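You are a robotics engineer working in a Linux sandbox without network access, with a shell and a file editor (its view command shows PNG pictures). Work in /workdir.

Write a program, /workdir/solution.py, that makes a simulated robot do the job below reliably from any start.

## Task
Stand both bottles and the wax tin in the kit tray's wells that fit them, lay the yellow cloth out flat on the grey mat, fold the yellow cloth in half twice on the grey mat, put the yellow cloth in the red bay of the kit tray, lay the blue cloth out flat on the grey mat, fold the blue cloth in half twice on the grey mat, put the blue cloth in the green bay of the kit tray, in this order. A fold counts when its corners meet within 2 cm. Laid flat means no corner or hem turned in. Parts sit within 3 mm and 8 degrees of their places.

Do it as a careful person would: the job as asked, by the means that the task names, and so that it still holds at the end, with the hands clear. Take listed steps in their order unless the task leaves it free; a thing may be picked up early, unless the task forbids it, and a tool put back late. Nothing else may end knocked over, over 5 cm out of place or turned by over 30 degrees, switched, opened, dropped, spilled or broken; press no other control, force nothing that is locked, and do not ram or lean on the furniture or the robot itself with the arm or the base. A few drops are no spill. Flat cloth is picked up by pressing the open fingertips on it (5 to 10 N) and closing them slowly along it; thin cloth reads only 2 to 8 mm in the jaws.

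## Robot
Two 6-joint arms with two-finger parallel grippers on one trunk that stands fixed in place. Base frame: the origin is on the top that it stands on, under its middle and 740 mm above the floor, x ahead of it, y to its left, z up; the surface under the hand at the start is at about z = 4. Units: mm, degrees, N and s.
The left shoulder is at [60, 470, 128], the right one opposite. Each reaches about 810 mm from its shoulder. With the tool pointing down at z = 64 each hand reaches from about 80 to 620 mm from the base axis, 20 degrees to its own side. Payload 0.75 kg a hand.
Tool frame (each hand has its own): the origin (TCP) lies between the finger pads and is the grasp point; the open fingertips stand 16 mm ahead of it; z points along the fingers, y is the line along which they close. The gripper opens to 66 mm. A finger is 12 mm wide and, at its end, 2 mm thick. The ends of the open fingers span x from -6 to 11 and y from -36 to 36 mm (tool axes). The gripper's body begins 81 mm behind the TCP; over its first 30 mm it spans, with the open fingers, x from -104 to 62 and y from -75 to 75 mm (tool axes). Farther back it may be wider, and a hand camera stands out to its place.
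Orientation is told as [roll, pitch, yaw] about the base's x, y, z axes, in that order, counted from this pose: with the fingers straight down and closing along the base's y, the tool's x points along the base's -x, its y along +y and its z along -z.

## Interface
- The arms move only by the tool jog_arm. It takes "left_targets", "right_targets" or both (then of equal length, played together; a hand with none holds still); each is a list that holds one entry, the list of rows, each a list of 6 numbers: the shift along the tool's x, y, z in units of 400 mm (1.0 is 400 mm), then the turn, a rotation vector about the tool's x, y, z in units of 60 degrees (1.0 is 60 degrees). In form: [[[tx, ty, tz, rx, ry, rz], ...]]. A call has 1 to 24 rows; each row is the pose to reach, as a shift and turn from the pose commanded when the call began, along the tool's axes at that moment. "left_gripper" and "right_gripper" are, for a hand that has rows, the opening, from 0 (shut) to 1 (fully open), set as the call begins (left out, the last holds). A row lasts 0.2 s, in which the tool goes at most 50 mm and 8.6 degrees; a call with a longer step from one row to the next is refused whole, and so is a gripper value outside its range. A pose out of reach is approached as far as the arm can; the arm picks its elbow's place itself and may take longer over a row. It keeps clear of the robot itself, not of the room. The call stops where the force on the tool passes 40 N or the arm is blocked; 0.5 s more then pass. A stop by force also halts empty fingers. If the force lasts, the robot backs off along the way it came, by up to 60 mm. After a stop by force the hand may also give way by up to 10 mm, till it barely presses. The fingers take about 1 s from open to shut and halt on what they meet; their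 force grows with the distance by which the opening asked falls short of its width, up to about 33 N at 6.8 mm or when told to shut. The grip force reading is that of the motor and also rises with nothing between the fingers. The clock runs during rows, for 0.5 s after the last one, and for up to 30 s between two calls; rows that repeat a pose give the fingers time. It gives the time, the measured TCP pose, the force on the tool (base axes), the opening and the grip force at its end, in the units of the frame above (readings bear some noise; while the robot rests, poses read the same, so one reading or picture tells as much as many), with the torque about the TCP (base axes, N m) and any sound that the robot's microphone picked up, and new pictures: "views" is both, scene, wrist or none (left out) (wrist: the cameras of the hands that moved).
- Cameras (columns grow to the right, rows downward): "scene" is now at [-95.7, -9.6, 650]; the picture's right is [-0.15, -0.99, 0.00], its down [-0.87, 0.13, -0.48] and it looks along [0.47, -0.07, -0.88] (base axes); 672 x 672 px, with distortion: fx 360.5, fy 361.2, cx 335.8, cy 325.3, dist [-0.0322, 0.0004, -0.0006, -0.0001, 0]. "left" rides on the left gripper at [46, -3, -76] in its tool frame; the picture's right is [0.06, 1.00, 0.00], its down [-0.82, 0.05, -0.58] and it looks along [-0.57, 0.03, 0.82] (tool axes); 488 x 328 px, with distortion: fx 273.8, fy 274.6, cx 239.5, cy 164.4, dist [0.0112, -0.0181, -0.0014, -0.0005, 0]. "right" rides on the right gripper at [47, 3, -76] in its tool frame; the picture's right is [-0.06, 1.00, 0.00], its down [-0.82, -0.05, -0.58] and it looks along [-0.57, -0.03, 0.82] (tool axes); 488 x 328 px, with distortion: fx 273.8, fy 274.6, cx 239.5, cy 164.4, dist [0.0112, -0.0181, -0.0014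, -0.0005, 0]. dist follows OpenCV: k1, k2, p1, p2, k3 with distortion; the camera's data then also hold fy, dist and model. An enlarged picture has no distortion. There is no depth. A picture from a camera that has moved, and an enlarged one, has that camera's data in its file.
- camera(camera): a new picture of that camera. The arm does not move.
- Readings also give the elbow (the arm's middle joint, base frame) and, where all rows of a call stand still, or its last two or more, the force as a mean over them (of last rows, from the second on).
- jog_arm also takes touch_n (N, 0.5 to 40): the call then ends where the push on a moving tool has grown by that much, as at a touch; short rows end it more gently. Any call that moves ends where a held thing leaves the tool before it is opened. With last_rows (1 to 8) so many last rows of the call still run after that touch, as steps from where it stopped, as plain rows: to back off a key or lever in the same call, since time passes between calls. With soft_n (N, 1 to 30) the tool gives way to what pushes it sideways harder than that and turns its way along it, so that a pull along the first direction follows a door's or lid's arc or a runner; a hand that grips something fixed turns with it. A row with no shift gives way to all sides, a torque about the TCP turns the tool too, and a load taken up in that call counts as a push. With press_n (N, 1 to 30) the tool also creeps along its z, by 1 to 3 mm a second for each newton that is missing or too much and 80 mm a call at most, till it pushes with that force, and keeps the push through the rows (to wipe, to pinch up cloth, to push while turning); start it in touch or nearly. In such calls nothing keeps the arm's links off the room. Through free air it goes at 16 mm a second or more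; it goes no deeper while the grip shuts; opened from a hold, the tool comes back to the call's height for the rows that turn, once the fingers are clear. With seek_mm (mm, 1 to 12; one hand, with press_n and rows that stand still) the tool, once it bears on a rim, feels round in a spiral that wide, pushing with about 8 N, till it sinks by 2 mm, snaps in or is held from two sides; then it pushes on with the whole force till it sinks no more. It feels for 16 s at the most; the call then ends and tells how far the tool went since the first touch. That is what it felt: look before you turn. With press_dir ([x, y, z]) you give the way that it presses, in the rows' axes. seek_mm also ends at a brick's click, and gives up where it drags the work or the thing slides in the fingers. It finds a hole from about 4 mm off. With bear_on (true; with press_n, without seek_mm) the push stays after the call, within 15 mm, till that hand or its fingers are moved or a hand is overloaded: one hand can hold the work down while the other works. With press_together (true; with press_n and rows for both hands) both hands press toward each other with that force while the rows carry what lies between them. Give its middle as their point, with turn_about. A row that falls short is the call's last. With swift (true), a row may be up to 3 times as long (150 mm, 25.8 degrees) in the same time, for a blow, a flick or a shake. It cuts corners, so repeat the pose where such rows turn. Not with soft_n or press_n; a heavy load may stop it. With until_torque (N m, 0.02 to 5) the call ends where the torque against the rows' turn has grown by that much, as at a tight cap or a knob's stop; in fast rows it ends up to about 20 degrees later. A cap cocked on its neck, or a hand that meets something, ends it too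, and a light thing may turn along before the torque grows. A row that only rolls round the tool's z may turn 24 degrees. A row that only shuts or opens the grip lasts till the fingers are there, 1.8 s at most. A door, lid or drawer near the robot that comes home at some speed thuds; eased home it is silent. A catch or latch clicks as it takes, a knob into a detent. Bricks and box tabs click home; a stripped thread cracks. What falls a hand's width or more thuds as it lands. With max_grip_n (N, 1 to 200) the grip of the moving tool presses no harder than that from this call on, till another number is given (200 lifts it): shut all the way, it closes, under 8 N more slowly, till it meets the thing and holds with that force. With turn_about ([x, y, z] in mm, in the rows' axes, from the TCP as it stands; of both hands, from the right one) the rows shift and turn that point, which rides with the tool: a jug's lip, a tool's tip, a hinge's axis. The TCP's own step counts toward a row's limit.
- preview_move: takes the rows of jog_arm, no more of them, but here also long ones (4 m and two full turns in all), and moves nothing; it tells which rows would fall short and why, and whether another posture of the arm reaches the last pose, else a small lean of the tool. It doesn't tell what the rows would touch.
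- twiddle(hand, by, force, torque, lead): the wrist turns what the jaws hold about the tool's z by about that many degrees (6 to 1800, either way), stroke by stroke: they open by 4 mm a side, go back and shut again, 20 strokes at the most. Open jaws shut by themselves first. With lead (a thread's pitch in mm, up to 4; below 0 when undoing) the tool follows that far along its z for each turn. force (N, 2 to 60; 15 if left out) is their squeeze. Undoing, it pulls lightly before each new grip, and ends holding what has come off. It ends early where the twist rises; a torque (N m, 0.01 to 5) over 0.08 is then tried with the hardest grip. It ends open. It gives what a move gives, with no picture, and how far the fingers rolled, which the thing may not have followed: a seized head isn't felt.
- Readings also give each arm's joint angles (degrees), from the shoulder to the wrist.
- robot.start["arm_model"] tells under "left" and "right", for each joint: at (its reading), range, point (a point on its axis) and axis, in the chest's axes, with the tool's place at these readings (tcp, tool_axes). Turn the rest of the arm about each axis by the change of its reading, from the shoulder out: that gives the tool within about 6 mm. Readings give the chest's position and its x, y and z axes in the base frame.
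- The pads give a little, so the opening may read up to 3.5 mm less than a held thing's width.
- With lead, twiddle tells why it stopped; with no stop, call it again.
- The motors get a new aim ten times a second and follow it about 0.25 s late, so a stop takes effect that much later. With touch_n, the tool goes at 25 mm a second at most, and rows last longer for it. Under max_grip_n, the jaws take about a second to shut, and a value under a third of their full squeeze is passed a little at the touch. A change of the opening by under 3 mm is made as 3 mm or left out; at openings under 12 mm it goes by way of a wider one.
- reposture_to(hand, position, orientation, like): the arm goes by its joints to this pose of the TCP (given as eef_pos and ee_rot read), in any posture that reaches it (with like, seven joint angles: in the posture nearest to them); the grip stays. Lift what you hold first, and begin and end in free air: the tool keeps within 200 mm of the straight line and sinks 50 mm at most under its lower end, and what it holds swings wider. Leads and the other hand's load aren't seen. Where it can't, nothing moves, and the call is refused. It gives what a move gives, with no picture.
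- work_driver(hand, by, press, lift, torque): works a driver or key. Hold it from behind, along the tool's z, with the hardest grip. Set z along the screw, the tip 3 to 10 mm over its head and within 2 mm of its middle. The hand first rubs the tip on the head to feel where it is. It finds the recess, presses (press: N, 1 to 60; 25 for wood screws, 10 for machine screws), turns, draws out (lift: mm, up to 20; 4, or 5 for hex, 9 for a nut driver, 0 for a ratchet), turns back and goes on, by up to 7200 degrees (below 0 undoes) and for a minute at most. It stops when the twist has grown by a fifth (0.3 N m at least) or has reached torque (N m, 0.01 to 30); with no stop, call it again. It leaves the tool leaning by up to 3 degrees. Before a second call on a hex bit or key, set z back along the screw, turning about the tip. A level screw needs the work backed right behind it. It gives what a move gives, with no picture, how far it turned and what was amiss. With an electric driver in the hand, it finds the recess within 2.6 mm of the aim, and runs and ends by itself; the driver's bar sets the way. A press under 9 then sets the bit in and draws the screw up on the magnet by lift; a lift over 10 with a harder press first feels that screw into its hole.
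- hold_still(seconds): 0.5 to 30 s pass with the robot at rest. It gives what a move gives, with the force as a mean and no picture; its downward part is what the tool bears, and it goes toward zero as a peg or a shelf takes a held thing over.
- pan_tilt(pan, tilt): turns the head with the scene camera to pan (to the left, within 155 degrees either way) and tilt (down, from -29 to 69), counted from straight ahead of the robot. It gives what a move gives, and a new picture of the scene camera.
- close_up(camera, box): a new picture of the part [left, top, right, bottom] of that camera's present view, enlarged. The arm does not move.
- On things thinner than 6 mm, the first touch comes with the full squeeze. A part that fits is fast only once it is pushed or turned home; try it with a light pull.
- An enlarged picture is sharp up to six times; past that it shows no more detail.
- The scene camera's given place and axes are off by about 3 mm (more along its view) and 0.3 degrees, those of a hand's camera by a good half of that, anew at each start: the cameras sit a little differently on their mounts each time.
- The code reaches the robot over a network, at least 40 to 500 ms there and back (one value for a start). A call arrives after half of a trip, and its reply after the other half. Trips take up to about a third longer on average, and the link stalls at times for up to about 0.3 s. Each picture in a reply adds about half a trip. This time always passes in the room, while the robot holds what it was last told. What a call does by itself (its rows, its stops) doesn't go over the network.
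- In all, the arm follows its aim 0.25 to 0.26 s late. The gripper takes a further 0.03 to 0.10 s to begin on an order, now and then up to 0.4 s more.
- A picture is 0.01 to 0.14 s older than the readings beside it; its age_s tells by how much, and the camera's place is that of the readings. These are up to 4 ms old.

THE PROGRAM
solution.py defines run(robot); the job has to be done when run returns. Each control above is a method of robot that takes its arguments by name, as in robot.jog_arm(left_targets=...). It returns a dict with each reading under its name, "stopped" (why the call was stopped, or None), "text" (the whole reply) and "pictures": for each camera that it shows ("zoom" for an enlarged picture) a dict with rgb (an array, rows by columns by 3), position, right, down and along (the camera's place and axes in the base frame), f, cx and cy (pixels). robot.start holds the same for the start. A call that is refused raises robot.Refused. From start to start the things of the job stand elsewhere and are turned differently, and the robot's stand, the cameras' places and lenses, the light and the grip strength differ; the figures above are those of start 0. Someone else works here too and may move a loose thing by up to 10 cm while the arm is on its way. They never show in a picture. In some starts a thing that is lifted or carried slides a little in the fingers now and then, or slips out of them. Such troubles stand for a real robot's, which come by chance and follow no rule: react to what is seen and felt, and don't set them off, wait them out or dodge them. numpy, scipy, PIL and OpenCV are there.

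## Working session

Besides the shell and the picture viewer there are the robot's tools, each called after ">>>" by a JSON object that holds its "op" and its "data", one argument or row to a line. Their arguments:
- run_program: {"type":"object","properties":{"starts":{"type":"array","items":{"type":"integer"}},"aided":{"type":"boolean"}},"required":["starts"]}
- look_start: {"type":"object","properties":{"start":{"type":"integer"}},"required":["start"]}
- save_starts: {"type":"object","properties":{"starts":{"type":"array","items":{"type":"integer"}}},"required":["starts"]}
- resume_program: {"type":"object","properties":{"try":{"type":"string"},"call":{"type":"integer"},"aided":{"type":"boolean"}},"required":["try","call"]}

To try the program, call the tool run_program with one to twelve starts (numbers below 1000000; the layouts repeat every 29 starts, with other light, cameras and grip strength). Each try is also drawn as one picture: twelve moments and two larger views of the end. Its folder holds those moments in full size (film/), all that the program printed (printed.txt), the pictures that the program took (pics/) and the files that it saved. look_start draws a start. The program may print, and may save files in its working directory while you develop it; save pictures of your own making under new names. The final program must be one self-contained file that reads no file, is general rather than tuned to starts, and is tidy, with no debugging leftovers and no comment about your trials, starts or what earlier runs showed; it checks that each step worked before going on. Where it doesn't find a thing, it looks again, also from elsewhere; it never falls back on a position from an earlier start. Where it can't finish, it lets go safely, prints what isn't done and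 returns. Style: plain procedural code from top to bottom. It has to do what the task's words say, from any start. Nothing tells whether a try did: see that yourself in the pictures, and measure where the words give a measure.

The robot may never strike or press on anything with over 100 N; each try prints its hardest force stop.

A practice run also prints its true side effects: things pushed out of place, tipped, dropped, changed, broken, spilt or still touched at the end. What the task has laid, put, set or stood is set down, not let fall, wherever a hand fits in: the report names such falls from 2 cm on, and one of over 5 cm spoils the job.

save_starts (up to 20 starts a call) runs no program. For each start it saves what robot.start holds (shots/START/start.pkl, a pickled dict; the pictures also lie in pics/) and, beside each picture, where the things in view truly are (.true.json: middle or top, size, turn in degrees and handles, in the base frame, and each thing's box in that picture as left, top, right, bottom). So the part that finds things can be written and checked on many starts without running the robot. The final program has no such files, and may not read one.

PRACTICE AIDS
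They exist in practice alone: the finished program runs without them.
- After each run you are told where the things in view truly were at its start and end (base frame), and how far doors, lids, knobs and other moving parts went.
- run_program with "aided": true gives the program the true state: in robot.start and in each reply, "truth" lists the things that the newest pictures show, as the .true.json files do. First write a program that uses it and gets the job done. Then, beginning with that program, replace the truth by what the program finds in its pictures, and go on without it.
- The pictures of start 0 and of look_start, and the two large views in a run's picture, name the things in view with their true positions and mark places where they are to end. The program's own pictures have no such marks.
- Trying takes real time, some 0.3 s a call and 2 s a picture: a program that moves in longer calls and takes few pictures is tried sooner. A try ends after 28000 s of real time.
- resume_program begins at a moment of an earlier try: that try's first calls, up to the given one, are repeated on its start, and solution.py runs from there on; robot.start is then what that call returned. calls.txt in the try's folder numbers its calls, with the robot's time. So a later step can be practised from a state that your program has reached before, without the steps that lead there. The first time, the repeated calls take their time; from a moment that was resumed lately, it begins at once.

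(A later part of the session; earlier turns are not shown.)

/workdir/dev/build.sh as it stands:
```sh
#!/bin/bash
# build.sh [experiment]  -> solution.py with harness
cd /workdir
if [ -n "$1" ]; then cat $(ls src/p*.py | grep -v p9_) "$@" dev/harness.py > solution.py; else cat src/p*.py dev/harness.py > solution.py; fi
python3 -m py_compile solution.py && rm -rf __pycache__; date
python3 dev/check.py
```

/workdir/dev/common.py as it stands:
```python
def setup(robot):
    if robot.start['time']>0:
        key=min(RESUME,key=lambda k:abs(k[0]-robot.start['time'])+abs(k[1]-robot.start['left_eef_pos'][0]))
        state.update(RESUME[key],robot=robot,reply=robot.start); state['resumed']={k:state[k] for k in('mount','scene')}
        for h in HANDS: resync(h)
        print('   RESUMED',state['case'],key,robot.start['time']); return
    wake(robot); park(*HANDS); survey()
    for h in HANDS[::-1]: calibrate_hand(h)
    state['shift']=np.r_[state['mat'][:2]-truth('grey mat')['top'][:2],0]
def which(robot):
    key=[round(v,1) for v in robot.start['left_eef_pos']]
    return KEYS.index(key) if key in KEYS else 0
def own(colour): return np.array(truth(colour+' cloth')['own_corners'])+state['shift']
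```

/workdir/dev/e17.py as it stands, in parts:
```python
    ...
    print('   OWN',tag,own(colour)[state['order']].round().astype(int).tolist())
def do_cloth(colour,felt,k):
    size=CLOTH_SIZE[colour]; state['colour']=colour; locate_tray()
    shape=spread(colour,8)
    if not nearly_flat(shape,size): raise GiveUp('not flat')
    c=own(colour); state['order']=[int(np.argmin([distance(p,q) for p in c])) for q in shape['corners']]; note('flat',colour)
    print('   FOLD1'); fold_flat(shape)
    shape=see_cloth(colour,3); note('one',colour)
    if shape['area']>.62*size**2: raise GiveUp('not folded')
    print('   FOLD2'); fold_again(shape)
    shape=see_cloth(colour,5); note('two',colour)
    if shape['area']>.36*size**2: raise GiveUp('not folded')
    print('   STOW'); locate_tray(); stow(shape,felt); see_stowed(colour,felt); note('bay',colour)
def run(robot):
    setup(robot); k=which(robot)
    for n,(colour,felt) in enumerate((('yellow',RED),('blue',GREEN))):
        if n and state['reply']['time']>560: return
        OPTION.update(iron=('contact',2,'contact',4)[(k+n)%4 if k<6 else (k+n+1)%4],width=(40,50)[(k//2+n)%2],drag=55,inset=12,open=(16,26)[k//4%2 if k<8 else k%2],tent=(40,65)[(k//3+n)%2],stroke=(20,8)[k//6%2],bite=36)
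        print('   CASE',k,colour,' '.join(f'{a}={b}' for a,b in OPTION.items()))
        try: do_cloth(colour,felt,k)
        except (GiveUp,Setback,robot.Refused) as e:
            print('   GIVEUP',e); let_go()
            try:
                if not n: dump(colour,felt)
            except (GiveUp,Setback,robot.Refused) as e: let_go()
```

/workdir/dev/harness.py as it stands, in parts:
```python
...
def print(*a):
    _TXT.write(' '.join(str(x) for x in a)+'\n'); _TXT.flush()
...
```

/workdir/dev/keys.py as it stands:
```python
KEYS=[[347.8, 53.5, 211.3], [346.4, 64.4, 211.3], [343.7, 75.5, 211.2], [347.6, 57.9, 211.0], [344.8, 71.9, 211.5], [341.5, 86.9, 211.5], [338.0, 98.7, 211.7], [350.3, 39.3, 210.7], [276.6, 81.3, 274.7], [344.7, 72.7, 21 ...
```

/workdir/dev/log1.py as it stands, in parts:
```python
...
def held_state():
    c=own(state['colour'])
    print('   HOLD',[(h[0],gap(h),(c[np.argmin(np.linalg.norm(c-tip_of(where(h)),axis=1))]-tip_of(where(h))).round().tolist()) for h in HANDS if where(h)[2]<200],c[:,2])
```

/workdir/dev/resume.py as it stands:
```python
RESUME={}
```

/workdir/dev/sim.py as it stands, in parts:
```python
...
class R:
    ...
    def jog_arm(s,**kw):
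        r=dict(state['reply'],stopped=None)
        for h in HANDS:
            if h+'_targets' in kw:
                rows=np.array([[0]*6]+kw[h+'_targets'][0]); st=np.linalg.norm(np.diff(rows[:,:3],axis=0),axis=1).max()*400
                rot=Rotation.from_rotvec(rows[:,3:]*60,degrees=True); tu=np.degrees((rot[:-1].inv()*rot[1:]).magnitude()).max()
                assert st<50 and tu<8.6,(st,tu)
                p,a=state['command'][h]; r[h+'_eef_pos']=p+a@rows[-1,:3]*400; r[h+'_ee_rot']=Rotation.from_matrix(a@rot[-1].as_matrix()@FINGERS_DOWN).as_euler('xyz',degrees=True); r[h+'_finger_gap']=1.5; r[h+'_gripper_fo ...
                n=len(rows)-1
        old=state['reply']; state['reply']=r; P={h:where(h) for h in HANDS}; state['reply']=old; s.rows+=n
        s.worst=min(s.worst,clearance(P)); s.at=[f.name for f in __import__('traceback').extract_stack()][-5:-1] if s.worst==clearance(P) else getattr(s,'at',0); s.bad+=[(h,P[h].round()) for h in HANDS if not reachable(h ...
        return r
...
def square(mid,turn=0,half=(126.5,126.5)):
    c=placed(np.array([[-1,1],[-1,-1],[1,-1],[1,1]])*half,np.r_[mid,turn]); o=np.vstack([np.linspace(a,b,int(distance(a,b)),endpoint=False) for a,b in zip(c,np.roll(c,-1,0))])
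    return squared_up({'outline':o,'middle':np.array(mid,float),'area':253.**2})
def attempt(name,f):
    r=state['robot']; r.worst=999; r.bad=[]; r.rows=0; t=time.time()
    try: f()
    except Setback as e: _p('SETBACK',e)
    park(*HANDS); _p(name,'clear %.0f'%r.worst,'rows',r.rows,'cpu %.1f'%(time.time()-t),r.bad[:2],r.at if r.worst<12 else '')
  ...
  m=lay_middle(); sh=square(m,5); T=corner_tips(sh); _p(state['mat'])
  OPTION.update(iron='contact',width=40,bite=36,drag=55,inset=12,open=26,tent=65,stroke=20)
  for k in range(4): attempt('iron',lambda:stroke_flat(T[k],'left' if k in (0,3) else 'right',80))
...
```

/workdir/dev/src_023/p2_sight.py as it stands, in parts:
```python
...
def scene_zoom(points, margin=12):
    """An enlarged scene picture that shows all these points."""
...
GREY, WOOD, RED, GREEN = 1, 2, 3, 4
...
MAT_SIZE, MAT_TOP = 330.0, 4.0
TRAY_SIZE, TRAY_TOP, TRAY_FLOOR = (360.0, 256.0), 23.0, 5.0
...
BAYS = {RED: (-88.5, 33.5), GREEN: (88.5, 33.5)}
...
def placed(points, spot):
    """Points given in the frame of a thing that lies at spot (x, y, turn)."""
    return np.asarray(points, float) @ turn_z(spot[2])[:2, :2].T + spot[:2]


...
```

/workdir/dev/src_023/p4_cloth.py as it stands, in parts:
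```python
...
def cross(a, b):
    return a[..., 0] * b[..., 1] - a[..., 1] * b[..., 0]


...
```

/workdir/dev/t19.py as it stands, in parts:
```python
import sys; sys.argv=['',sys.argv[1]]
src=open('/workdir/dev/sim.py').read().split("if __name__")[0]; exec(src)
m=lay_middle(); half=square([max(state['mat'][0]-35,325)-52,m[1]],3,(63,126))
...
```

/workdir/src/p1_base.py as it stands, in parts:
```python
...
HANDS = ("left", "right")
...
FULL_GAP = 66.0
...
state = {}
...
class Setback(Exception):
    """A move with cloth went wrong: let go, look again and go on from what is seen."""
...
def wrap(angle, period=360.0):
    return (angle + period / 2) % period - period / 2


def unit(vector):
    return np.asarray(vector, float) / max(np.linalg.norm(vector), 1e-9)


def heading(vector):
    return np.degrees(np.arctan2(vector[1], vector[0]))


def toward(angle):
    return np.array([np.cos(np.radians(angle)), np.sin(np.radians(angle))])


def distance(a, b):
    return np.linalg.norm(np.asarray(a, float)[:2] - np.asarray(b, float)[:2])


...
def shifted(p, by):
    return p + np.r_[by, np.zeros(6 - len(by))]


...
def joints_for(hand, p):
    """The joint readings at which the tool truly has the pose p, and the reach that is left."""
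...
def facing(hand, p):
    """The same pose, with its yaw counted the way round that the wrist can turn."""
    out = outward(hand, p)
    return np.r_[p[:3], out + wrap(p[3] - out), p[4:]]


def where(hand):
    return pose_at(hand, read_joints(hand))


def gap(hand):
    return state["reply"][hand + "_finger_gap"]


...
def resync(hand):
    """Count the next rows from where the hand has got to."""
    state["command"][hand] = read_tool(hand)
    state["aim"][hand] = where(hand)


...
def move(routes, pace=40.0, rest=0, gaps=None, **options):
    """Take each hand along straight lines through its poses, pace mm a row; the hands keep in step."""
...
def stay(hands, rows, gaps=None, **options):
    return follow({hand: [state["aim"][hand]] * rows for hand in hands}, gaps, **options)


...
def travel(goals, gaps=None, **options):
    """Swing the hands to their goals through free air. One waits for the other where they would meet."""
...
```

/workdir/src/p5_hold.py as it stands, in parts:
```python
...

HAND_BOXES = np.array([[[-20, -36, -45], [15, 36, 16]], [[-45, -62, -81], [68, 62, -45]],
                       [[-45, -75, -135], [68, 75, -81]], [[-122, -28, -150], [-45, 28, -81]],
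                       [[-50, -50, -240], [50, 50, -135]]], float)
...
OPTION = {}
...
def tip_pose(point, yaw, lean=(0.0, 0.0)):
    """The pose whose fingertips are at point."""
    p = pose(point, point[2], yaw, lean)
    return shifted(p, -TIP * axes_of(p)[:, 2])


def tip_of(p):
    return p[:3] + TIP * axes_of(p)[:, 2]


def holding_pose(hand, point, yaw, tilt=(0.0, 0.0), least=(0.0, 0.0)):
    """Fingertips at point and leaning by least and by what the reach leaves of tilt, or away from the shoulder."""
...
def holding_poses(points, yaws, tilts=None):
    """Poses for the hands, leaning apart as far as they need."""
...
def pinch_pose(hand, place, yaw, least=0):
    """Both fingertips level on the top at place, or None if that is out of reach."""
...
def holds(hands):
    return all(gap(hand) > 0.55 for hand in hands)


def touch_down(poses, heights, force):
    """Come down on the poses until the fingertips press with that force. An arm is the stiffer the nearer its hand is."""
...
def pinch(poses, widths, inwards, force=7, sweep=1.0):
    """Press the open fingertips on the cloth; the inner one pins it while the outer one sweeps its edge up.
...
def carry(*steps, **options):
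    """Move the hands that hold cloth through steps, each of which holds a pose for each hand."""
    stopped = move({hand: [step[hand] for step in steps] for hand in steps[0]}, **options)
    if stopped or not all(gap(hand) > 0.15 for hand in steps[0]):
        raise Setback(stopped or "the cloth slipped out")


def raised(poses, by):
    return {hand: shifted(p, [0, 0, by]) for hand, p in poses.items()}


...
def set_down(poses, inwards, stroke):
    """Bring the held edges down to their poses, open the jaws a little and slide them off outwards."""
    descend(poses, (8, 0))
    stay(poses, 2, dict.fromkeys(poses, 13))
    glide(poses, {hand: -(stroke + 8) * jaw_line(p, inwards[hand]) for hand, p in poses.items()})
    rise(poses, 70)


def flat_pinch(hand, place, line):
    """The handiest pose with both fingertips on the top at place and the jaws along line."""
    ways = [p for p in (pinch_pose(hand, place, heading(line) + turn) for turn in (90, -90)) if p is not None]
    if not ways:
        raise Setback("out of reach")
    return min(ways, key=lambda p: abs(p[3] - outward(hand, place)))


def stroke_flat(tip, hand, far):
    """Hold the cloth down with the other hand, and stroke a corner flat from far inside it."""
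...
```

View /workdir/view/a.png

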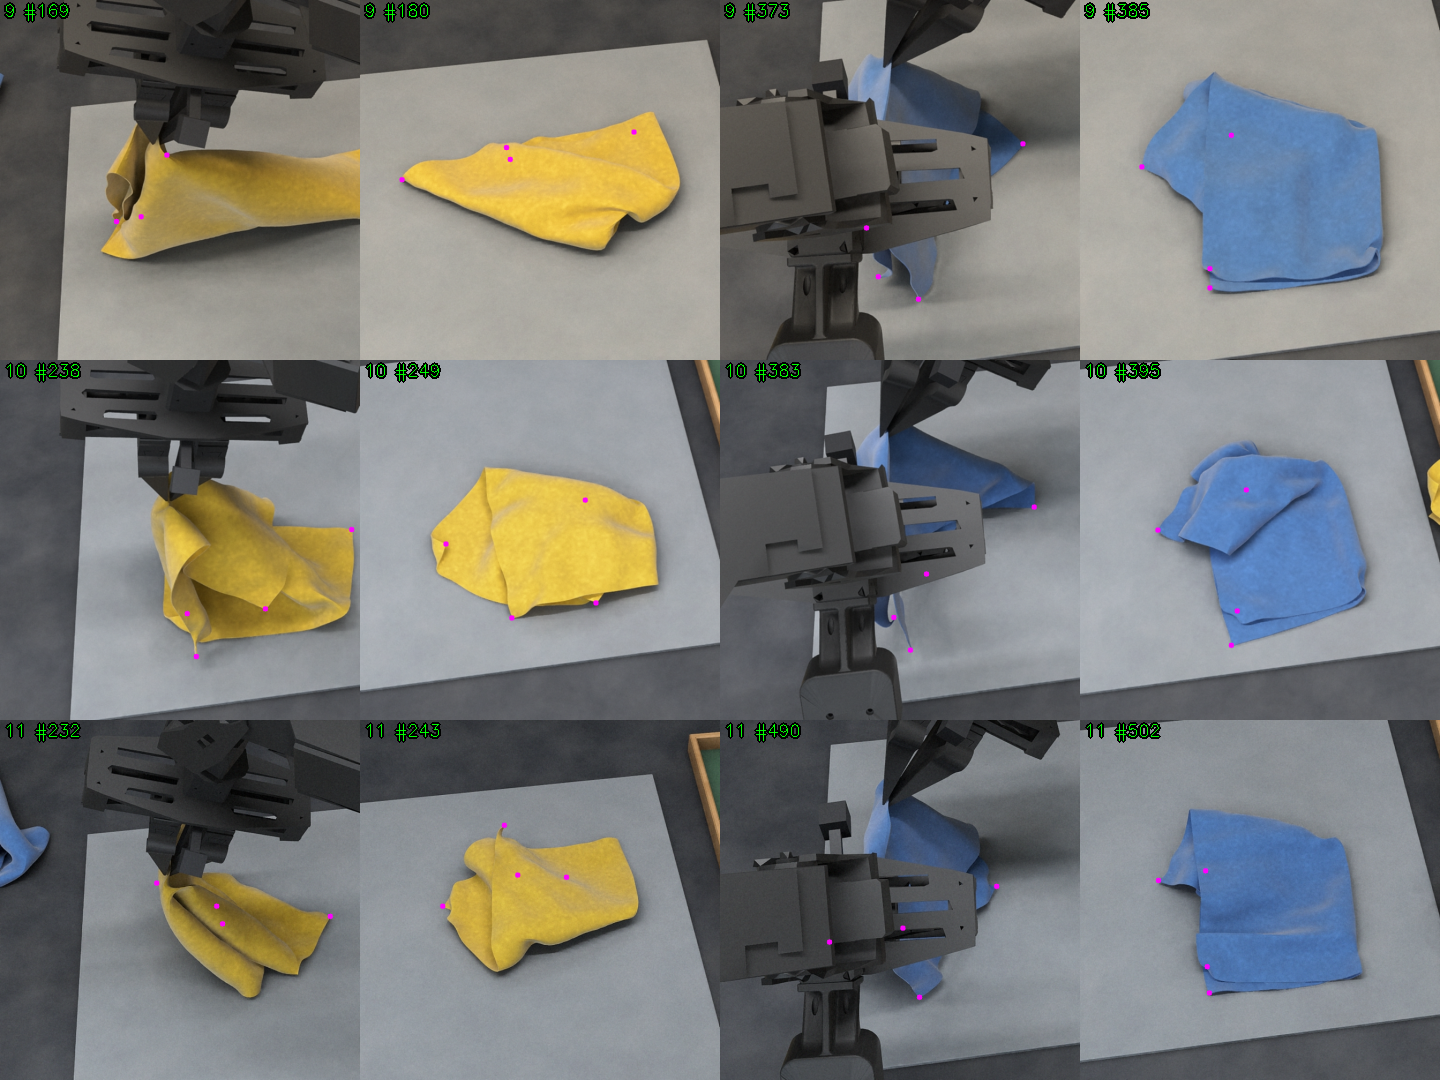

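```bash
cd /workdir; cp -r src dev/src_023b; cat > src/p7_fold.py <<'E'


# ---------------------------------------------------------------- folding and stowing a cloth

def edge_at(shape, place, inward):
    """Where the outline crosses the line through place along inward."""
    offset = shape["outline"] - place
    near = (np.abs(cross(inward, offset)) < 6) & (np.abs(offset @ inward) < 30)
    return place + inward * np.median(offset[near] @ inward) if near.any() else place


def scoop(hand, edge, inward, depth, yaw=None):
    """Take all layers of an edge. Returns the hand's pose, and the place of the cloth that it pins."""
    place = edge + inward * (depth - 8) / 2
    p = flat_pinch(hand, place, inward) if yaw is None else pinch_pose(hand, place, yaw)
    deeper = pinch({hand: shifted(p, np.r_[0, 0, 0, 0, 2.5 * inward])}, {hand: depth + 8}, {hand: inward}, 12)[hand]
    return p, edge + (depth + deeper) * inward


def drape(places, pinches, back, end, hang):
    """Lift the cloth by the line that the hands hold, so that its halves hang together, and draw it down, edges trailing back."""
    middle = np.mean(list(places.values()), 0)

    def held(centre, z, tilt=0.0):
        return holding_poses({hand: np.r_[centre + place - middle, MAT_TOP + z] for hand, place in places.items()},
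                             {hand: p[3] for hand, p in pinches.items()}, dict.fromkeys(places, tilt * back))

    drag = OPTION["drag"]
    carry(held(middle, 70), held(middle, hang + 24), pace=15)
    carry(held(end + (hang + drag + 15) * back, hang + 24), pace=15, rest=3, views="wrist")
    held_state()
    downs = held(end, 9, 25)
    carry(*[held(end + far * back, z, tilt) for far, z, tilt in (
        (hang + drag, hang + 8, 0), (hang + 0.4 * drag - 8, hang - 12, 0), (0.62 * hang + 0.15 * drag, 0.62 * hang, 8), (32, 34, 18))],
        raised(downs, 12), pace=15)
    set_down(downs, dict.fromkeys(places, back), 125 - hang)


def leaning_pinch(hand, place, yaw, lean):
    """The pose that leans so, with the lowest point of the fingertips on the mat at place."""
    slant = np.sin(np.radians(np.linalg.norm(lean)))
    return facing(hand, tip_pose(np.r_[place + 12 * slant * unit(lean), MAT_TOP + 6 * slant], yaw, lean))


def fold_flat(shape):
    """Fold the flat cloth about its middle line along x, with the fold to the right."""
    near_left, near_right, far_right, far_left = shape["corners"]
    along, back = unit(far_left + far_right - near_left - near_right), unit(near_left + far_left - near_right - far_right)
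    places = {"left": edge_at(shape, (near_left + near_right) / 2, along) + OPTION["inset"] * along,
              "right": edge_at(shape, (far_left + far_right) / 2, -along) - OPTION["inset"] * along}
    poses = {"left": pinch_pose("left", places["left"], heading(-along)), "right": pinch_pose("right", places["right"], heading(along))}
    width = OPTION["width"]
    pinch(poses, dict.fromkeys(HANDS, width), dict.fromkeys(HANDS, back), 10, 0)
    drape(places, poses, back, np.array([np.clip(340, state["mat"][0] - 25, state["mat"][0] + 25), -40]), 125 - width / 2)


def fold_again(shape):
    """Fold the folded cloth about its middle line along y, with the fold toward the robot.

    The right hand lifts the closed side and draws it away. That raises a ridge of both layers, which the left hand takes at the open side.
    """
    near_left, near_right, far_right, far_left = shape["corners"]
    back, across = unit(far_left + far_right - near_left - near_right), unit(near_left + far_left - near_right - far_right)
    width, high, far = OPTION["pleat"], OPTION["tent"], OPTION["pull"]
    spine = edge_at(shape, (near_right + far_right) / 2, across) + 9 * across
    p = leaning_pinch("right", spine, heading(across), 10 * across)
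    pinch({"right": p}, {"right": width}, {"right": back}, 10, 0)
    for share in (0, 0.5, 1):
        carry({"right": tip_pose(np.r_[spine - share * far * across, MAT_TOP + high], p[3], (24 + 12 * share) * across)}, pace=10)
        tent_state(shape)
    apex = np.r_[spine - far * across, MAT_TOP + min(high, OPTION["low"])]
    carry({"right": tip_pose(apex, p[3], 36 * across)}, pace=10)
    ridge = apex[:2] + 96 * across
    q = leaning_pinch("left", ridge, heading(across), -22 * across)
    travel(raised({"left": q}, 70), {"left": FULL_GAP})
    tent_state(shape)
    touch_down({"left": q}, (32, 14), 2)
    resync("left")
    move({"left": shifted(where("left"), [0, 0, 5])}, pace=5, rest=1)
    print("   HOVER", (tip_of(where("left")) - tip_of(q)).round(1))
    stay(["left"], 6, {"left": 0}, views="wrist")
    print("   RIDGE", gap("left"))
    if not holds(["left"]):
        raise Setback("the ridge was not caught")
    places = {"left": ridge + 3 * across, "right": apex[:2]}
    drape(places, {"left": q, "right": p}, back, np.array([max(state["mat"][0] - 110, 270), np.mean(list(places.values()), 0)[1]]), 125 - width / 2)


def stow(shape, felt):
    """Take the folded cloth by its spine, turn it to the tray and draw it into its bay."""
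    left, right, _, _ = shape["corners"]
    inward, tray, middle = toward(heading(left - right) - 90), state["tray"], shape["corners"].mean(0)
    p, held = scoop("right", edge_at(shape, (left + right) / 2, inward), inward, OPTION["bite"], heading(inward) - 90 + 180 * OPTION["flip"])
    back = toward(tray[2] + 90)
    turn, arm = wrap(heading(back) - heading(inward)), distance(middle, held) + 10
    carry(*[{"right": holding_pose("right", np.r_[middle - (arm + 20 * share) * toward(heading(inward) + share * turn), MAT_TOP + 14], p[3] + share * turn)}
            for share in (0, 0.25, 0.5, 0.75, 1)], pace=12)
    tent_state(shape)
    end = placed(BAYS[felt], tray) - back * (arm - 2)
    yaw = p[3] + turn
    carry({"right": holding_pose("right", np.r_[middle - (arm + 45) * back, 50], yaw)}, {"right": holding_pose("right", np.r_[end + 180 * back, 72], yaw)}, pace=20)
    resync("right")
    down = facing("right", tip_pose(np.r_[end, TRAY_FLOOR + 12], yaw, -10 * back))
    carry({"right": holding_pose("right", np.r_[end + 60 * back, 66], yaw)}, raised({"right": down}, 20), pace=15)
    set_down({"right": down}, {"right": back}, 12)
E
python3 - <<'E'
s=open('/workdir/dev/e17.py').read()
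s=s.replace("def do_cloth(","""def tent_state(shape):
    m=shape['corners'].mean(0); scene_zoom(np.array([[m[0]+a,m[1]+b,z] for a in (-135,135) for b in (-150,70) for z in (0,50)]))
    c=own(state['colour'])[state['order']]
    print('   TENT',tip_of(where('right')).round().tolist(),c.round().astype(int).tolist(),'open L %.0f R %.0f'%(distance(c[0],c[3]),distance(c[1],c[2])))
def do_cloth(""")
a=s.index("        OPTION.update("); b=s.index("        print('   CASE'")
s=s[:a]+"""        OPTION.update(iron=('contact',2,'contact',4)[(k+n)%4 if k<6 else (k+n+1)%4],width=(44,58)[(k//2+n)%2],drag=45,inset=14,pleat=(44,60)[k//6%2],tent=(20,40,65)[(k+n)%3],low=(25,70)[k//3%2],pull=(70,100)[(k//4+n)%2],bite=40,flip=0)
"""+s[b:]
open('/workdir/dev/e18.py','w').write(s)
s=open('/workdir/dev/sim.py').read()
a=s.index("  OPTION.update(")
s=s[:a]+"""  tent_state=lambda s:0
  OPTION.update(iron='contact',width=58,bite=40,drag=45,inset=14,pleat=60,tent=65,low=70,pull=100,flip=0)
  for k in range(4): attempt('iron',lambda:stroke_flat(T[k],'left' if k in (0,3) else 'right',80))
  attempt('fold1',lambda:fold_flat(sh))
  half=square([np.clip(340,m[0]-25,m[0]+25),-5],3,(126,63))
  for t,l,pl in ((65,70,100),(20,25,70),(40,70,70)):
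    OPTION.update(tent=t,low=l,pull=pl); attempt('fold2',lambda:fold_again(half))
  pk=square([max(state['mat'][0]-110,270)+35,-100],3,(63,63))
  for felt in (RED,GREEN): attempt('stow',lambda:stow(pk,felt))
"""
open('/workdir/dev/sim.py','w').write(s)
E
dev/build.sh dev/keys.py dev/resume.py dev/common.py dev/log1.py dev/e18.py; for k in 8 10 3; do python3 dev/sim.py $k 2>&1 | tail -6; done
```

```text
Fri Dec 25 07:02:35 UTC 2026
undefined: set()
fold1 clear 26 rows 142 cpu 0.5 [('left', array([ 256.,  -70.,   28., -175.,    2.,    9.])), ('left', array([ 254.,  -71.,   26., -175.,    2.,    9.]))] 
fold2 clear 18 rows 154 cpu 0.5 [('left', array([251., -52.,  28.,  83.,  19., -27.])), ('left', array([239., -51.,  26.,  83.,  19., -27.]))] 
fold2 clear 15 rows 188 cpu 0.7 [('left', array([237., -23.,  96.,  84.,  26., -27.]))] 
fold2 clear 19 rows 190 cpu 0.7 [('left', array([237., -23.,  96.,  84.,  26., -27.]))] 
stow clear 411 rows 85 cpu 0.1 [] 
stow clear 411 rows 96 cpu 0.2 [] 
fold1 clear 21 rows 146 cpu 0.5 [('left', array([ 227.,  -69.,   27., -175.,    2.,   11.])), ('left', array([ 225.,  -70.,   25., -175.,    2.,   11.]))] 
fold2 clear 18 rows 154 cpu 0.5 [('left', array([237., -51.,  28.,  81.,  19., -27.])), ('left', array([224., -50.,  26.,  81.,  19., -27.]))] 
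fold2 clear 15 rows 188 cpu 0.8 [('left', array([261., -23.,  38.,  83.,  26., -27.])), ('left', array([223., -22.,  96.,  83.,  26., -27.]))] 
fold2 clear 18 rows 190 cpu 0.8 [('left', array([261., -23.,  38.,  83.,  26., -27.])), ('left', array([223., -22.,  96.,  83.,  26., -27.]))] 
stow clear 410 rows 87 cpu 0.1 [] 
stow clear 410 rows 93 cpu 0.2 [] 
fold1 clear 27 rows 142 cpu 0.6 [('left', array([ 249.,  -68.,   27., -175.,    3.,    7.])), ('left', array([ 246.,  -69.,   26., -175.,    3.,    7.]))] 
fold2 clear 19 rows 151 cpu 0.5 [('left', array([244., -51.,  28.,  82.,  19., -27.])), ('left', array([231., -51.,  26.,  82.,  19., -27.]))] 
fold2 clear 15 rows 189 cpu 0.7 [('left', array([268., -23.,  38.,  83.,  26., -27.])), ('left', array([268., -23.,  34.,  83.,  26., -27.]))] 
fold2 clear 18 rows 191 cpu 0.7 [('left', array([268., -23.,  38.,  83.,  26., -27.])), ('left', array([268., -23.,  34.,  83.,  26., -27.]))] 
stow clear 411 rows 86 cpu 0.2 [] 
stow clear 411 rows 98 cpu 0.2 [] 
```

```bash
cd /workdir; python3 - <<'E'
s=open('src/p7_fold.py').read()
s=s.replace('''    downs = held(end, 9, 25)
''','''    stroke = 125 - hang
    downs = {hand: shifted(p, 0.6 * stroke * back) for hand, p in held(end - 0.6 * stroke * back, 9, 25).items()}
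''').replace("set_down(downs, dict.fromkeys(places, back), 125 - hang)","set_down(downs, dict.fromkeys(places, back), stroke)")
s=s.replace('leaning_pinch("right", spine, heading(across), 10 * across)','leaning_pinch("right", spine, heading(OPTION["ry"] * across), 10 * across)')
s=s.replace('leaning_pinch("left", ridge, heading(across), -22 * across)','leaning_pinch("left", ridge, heading(-across), -OPTION["ll"] * across)')
open('src/p7_fold.py','w').write(s)
s=open('dev/sim.py').read()
s=s.replace("  for t,l,pl in ((65,70,100),(20,25,70),(40,70,70)):\n    OPTION.update(tent=t,low=l,pull=pl);","  for t,l,pl,ry,ll in ((65,70,100,-1,22),(20,25,70,-1,22),(65,70,100,1,30),(20,25,70,1,30)):\n    OPTION.update(tent=t,low=l,pull=pl,ry=ry,ll=ll);")
s=s.replace("(h,P[h].round()) for h in HANDS if not","(h,P[h].round(),joints_for(h,P[h])[0][3:].round(),round(joints_for(h,P[h])[1])) for h in HANDS if not")
open('dev/sim.py','w').write(s)
E
dev/build.sh dev/keys.py dev/resume.py dev/common.py dev/log1.py dev/e18.py; for k in 8 10 3; do python3 dev/sim.py $k 2>&1 | tail -7 | head -5|sed 's/array//g; s/  */ /g'; done
```

```text
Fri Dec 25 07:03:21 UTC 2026
undefined: set()
fold1 clear 26 rows 133 cpu 0.5 [('left', ([ 258., -86., 29., -175., 5., 5.]), ([ -5., 103., -104.]), 0)] 
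fold2 clear 0 rows 156 cpu 0.5 [] ['touch_down', 'descend', 'move', 'follow']
fold2 clear 10 rows 143 cpu 0.5 [] ['touch_down', 'press', 'stay', 'follow']
fold2 clear 0 rows 157 cpu 0.8 [] ['<lambda>', 'fold_again', 'travel', 'follow']
fold2 clear 0 rows 147 cpu 0.6 [] ['touch_down', 'descend', 'move', 'follow']
fold2 clear 10 rows 142 cpu 0.6 [] ['touch_down', 'press', 'stay', 'follow']
SETBACK out of reach
fold2 clear 0 rows 122 cpu 0.5 [] ['<lambda>', 'fold_again', 'travel', 'follow']
SETBACK out of reach
fold2 clear 0 rows 114 cpu 0.5 [] ['touch_down', 'descend', 'move', 'follow']
fold1 clear 27 rows 133 cpu 0.6 [('left', ([ 251., -86., 29., -175., 6., 2.]), ([ -10., 99., -104.]), 0)] 
fold2 clear 0 rows 156 cpu 0.6 [] ['touch_down', 'descend', 'move', 'follow']
fold2 clear 10 rows 143 cpu 0.5 [] ['touch_down', 'press', 'stay', 'follow']
fold2 clear 0 rows 155 cpu 0.6 [] ['<lambda>', 'fold_again', 'travel', 'follow']
fold2 clear 0 rows 147 cpu 0.7 [] ['touch_down', 'descend', 'move', 'follow']
```

```bash
cd /workdir; ls runs/023_start9 runs/023_start9/film; python3 - <<'E'
import cv2,glob,numpy as np
fs=sorted(glob.glob('/workdir/runs/023_start9/film/*'))
ims=[cv2.imread(f) for f in fs if f.endswith('png') or f.endswith('jpg')]
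print([i.shape for i in ims][:3])
sel=[cv2.resize(i,(700,int(700*i.shape[0]/i.shape[1]))) for i in (ims[0],ims[3],ims[5],ims[9])]
cv2.imwrite('/workdir/view/a.png',np.vstack([np.hstack(sel[:2]),np.hstack(sel[2:])]))
E
```

```text
runs/023_start9:
calls.txt
film
film.png
log.pkl
log.txt
pics
printed.txt
solution.py

runs/023_start9/film:
00_0s.png
01_39s.png
02_61s.png
03_99s.png
04_119s.png
05_168s.png
06_204s.png
07_270s.png
08_316s.png
09_410s.png
10_468s.png
11_518s.png
[(400, 640, 3), (400, 640, 3), (400, 640, 3)]
```

View /workdir/view/a.png

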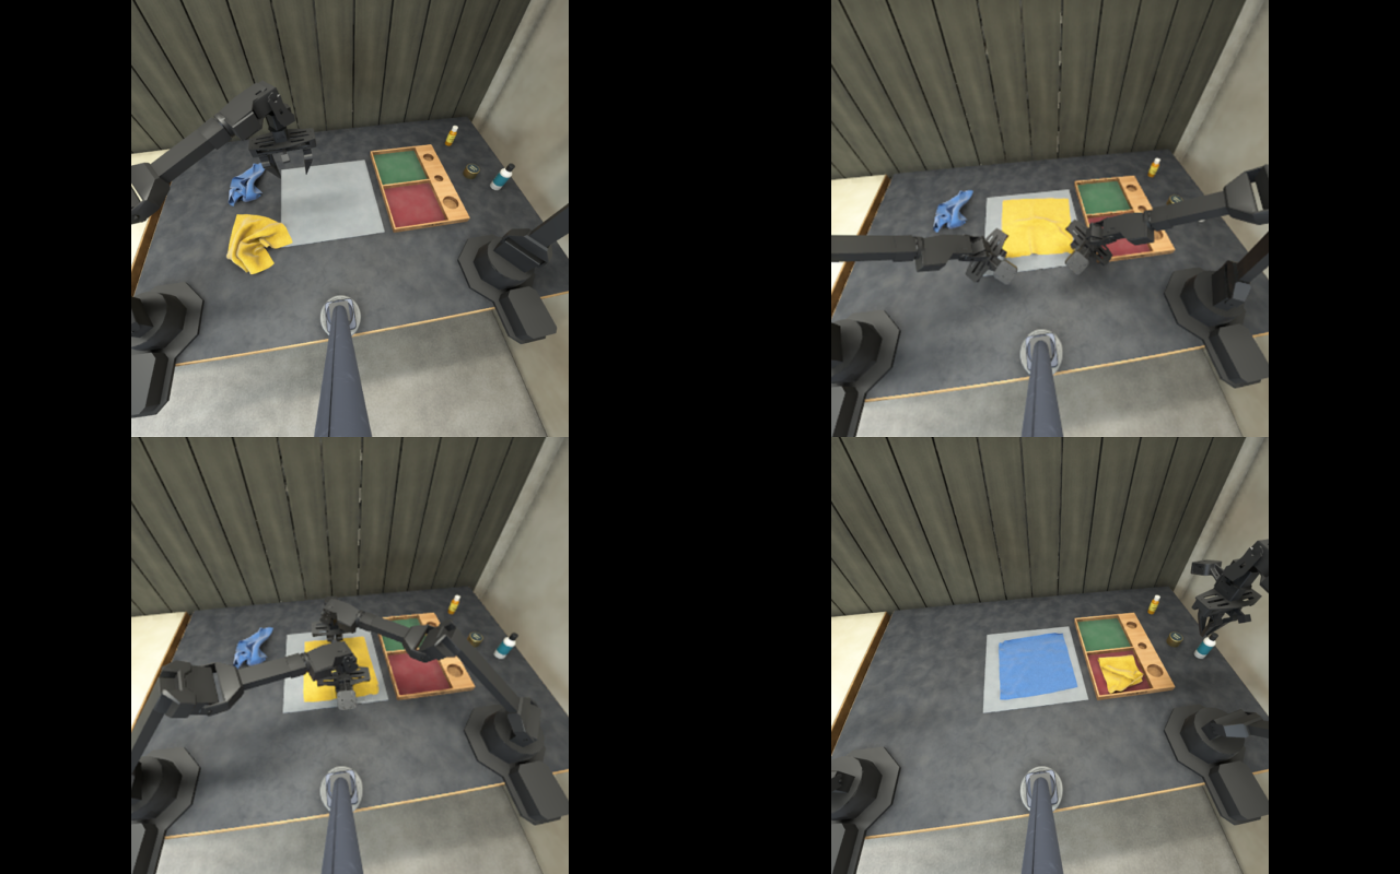

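```bash
cd /workdir; python3 - <<'E'
s=open('src/p5_hold.py').read()
s=s.replace('''HAND_BOXES = np.array([[[-20, -36, -45], [15, 36, 16]], [[-45, -62, -81], [68, 62, -45]],
''','''HAND_BOXES = np.array([[[-20, -36, -45], [15, 36, 16]], [[-35, -62, -81], [30, 62, -45]], [[25, -24, -81], [66, 24, -58]],
''')
open('src/p5_hold.py','w').write(s)
s=open('src/p7_fold.py').read()
s=s.replace("downs = {hand: shifted(p, 0.6 * stroke * back) for hand, p in held(end - 0.6 * stroke * back, 9, 25).items()}","downs = {hand: shifted(p, stroke * back) for hand, p in held(end - stroke * back, 9, 25).items()}")
open('src/p7_fold.py','w').write(s)
s=open('dev/sim.py').read()
s=s.replace("((65,70,100,-1,22),(20,25,70,-1,22),(65,70,100,1,30),(20,25,70,1,30))","((65,70,100,-1,30),(20,25,70,-1,30),(40,45,100,-1,26),(20,25,70,1,36))")
open('dev/sim.py','w').write(s)
E
dev/build.sh dev/keys.py dev/resume.py dev/common.py dev/log1.py dev/e18.py; for k in 8 10 3; do python3 dev/sim.py $k 2>&1 | grep -v iron | tail -n +3|sed 's/array//g; s/  */ /g'; done
```

```text
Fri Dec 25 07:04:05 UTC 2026
undefined: set()
fold1 clear 26 rows 132 cpu 0.5 [] 
fold2 clear 15 rows 156 cpu 0.6 [] 
fold2 clear 15 rows 145 cpu 0.6 [] 
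fold2 clear 14 rows 154 cpu 0.6 [] 
fold2 clear 6 rows 149 cpu 0.6 [] ['touch_down', 'descend', 'move', 'follow']
stow clear 411 rows 85 cpu 0.1 [] 
stow clear 411 rows 96 cpu 0.2 [] 
fold1 clear 21 rows 132 cpu 0.5 [] 
fold2 clear 15 rows 154 cpu 0.5 [] 
fold2 clear 15 rows 145 cpu 0.5 [] 
fold2 clear 14 rows 154 cpu 0.5 [] 
SETBACK out of reach
fold2 clear 6 rows 116 cpu 0.5 [] ['touch_down', 'descend', 'move', 'follow']
stow clear 410 rows 87 cpu 0.2 [] 
stow clear 410 rows 93 cpu 0.1 [] 
fold1 clear 27 rows 133 cpu 0.6 [] 
fold2 clear 15 rows 154 cpu 0.6 [] 
fold2 clear 15 rows 146 cpu 0.6 [] 
fold2 clear 14 rows 154 cpu 0.5 [] 
fold2 clear 6 rows 149 cpu 0.7 [] ['touch_down', 'descend', 'move', 'follow']
stow clear 411 rows 86 cpu 0.2 [] 
stow clear 411 rows 98 cpu 0.2 [] 
```

```bash
cd /workdir; sed -i 's/low=(25,70)\[k\/\/3%2\]/low=(22,45)[k\/\/3%2],ry=-1,ll=28/' dev/e18.py; grep OPTION.update dev/e18.py; dev/build.sh dev/keys.py dev/resume.py dev/common.py dev/log1.py dev/e18.py
```

```text
        OPTION.update(iron=('contact',2,'contact',4)[(k+n)%4 if k<6 else (k+n+1)%4],width=(44,58)[(k//2+n)%2],drag=45,inset=14,pleat=(44,60)[k//6%2],tent=(20,40,65)[(k+n)%3],low=(22,45)[k//3%2],ry=-1,ll=28,pull=(70,100)[(k//4+n)%2],bite=40,flip=0)
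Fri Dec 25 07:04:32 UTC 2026
undefined: set()
```

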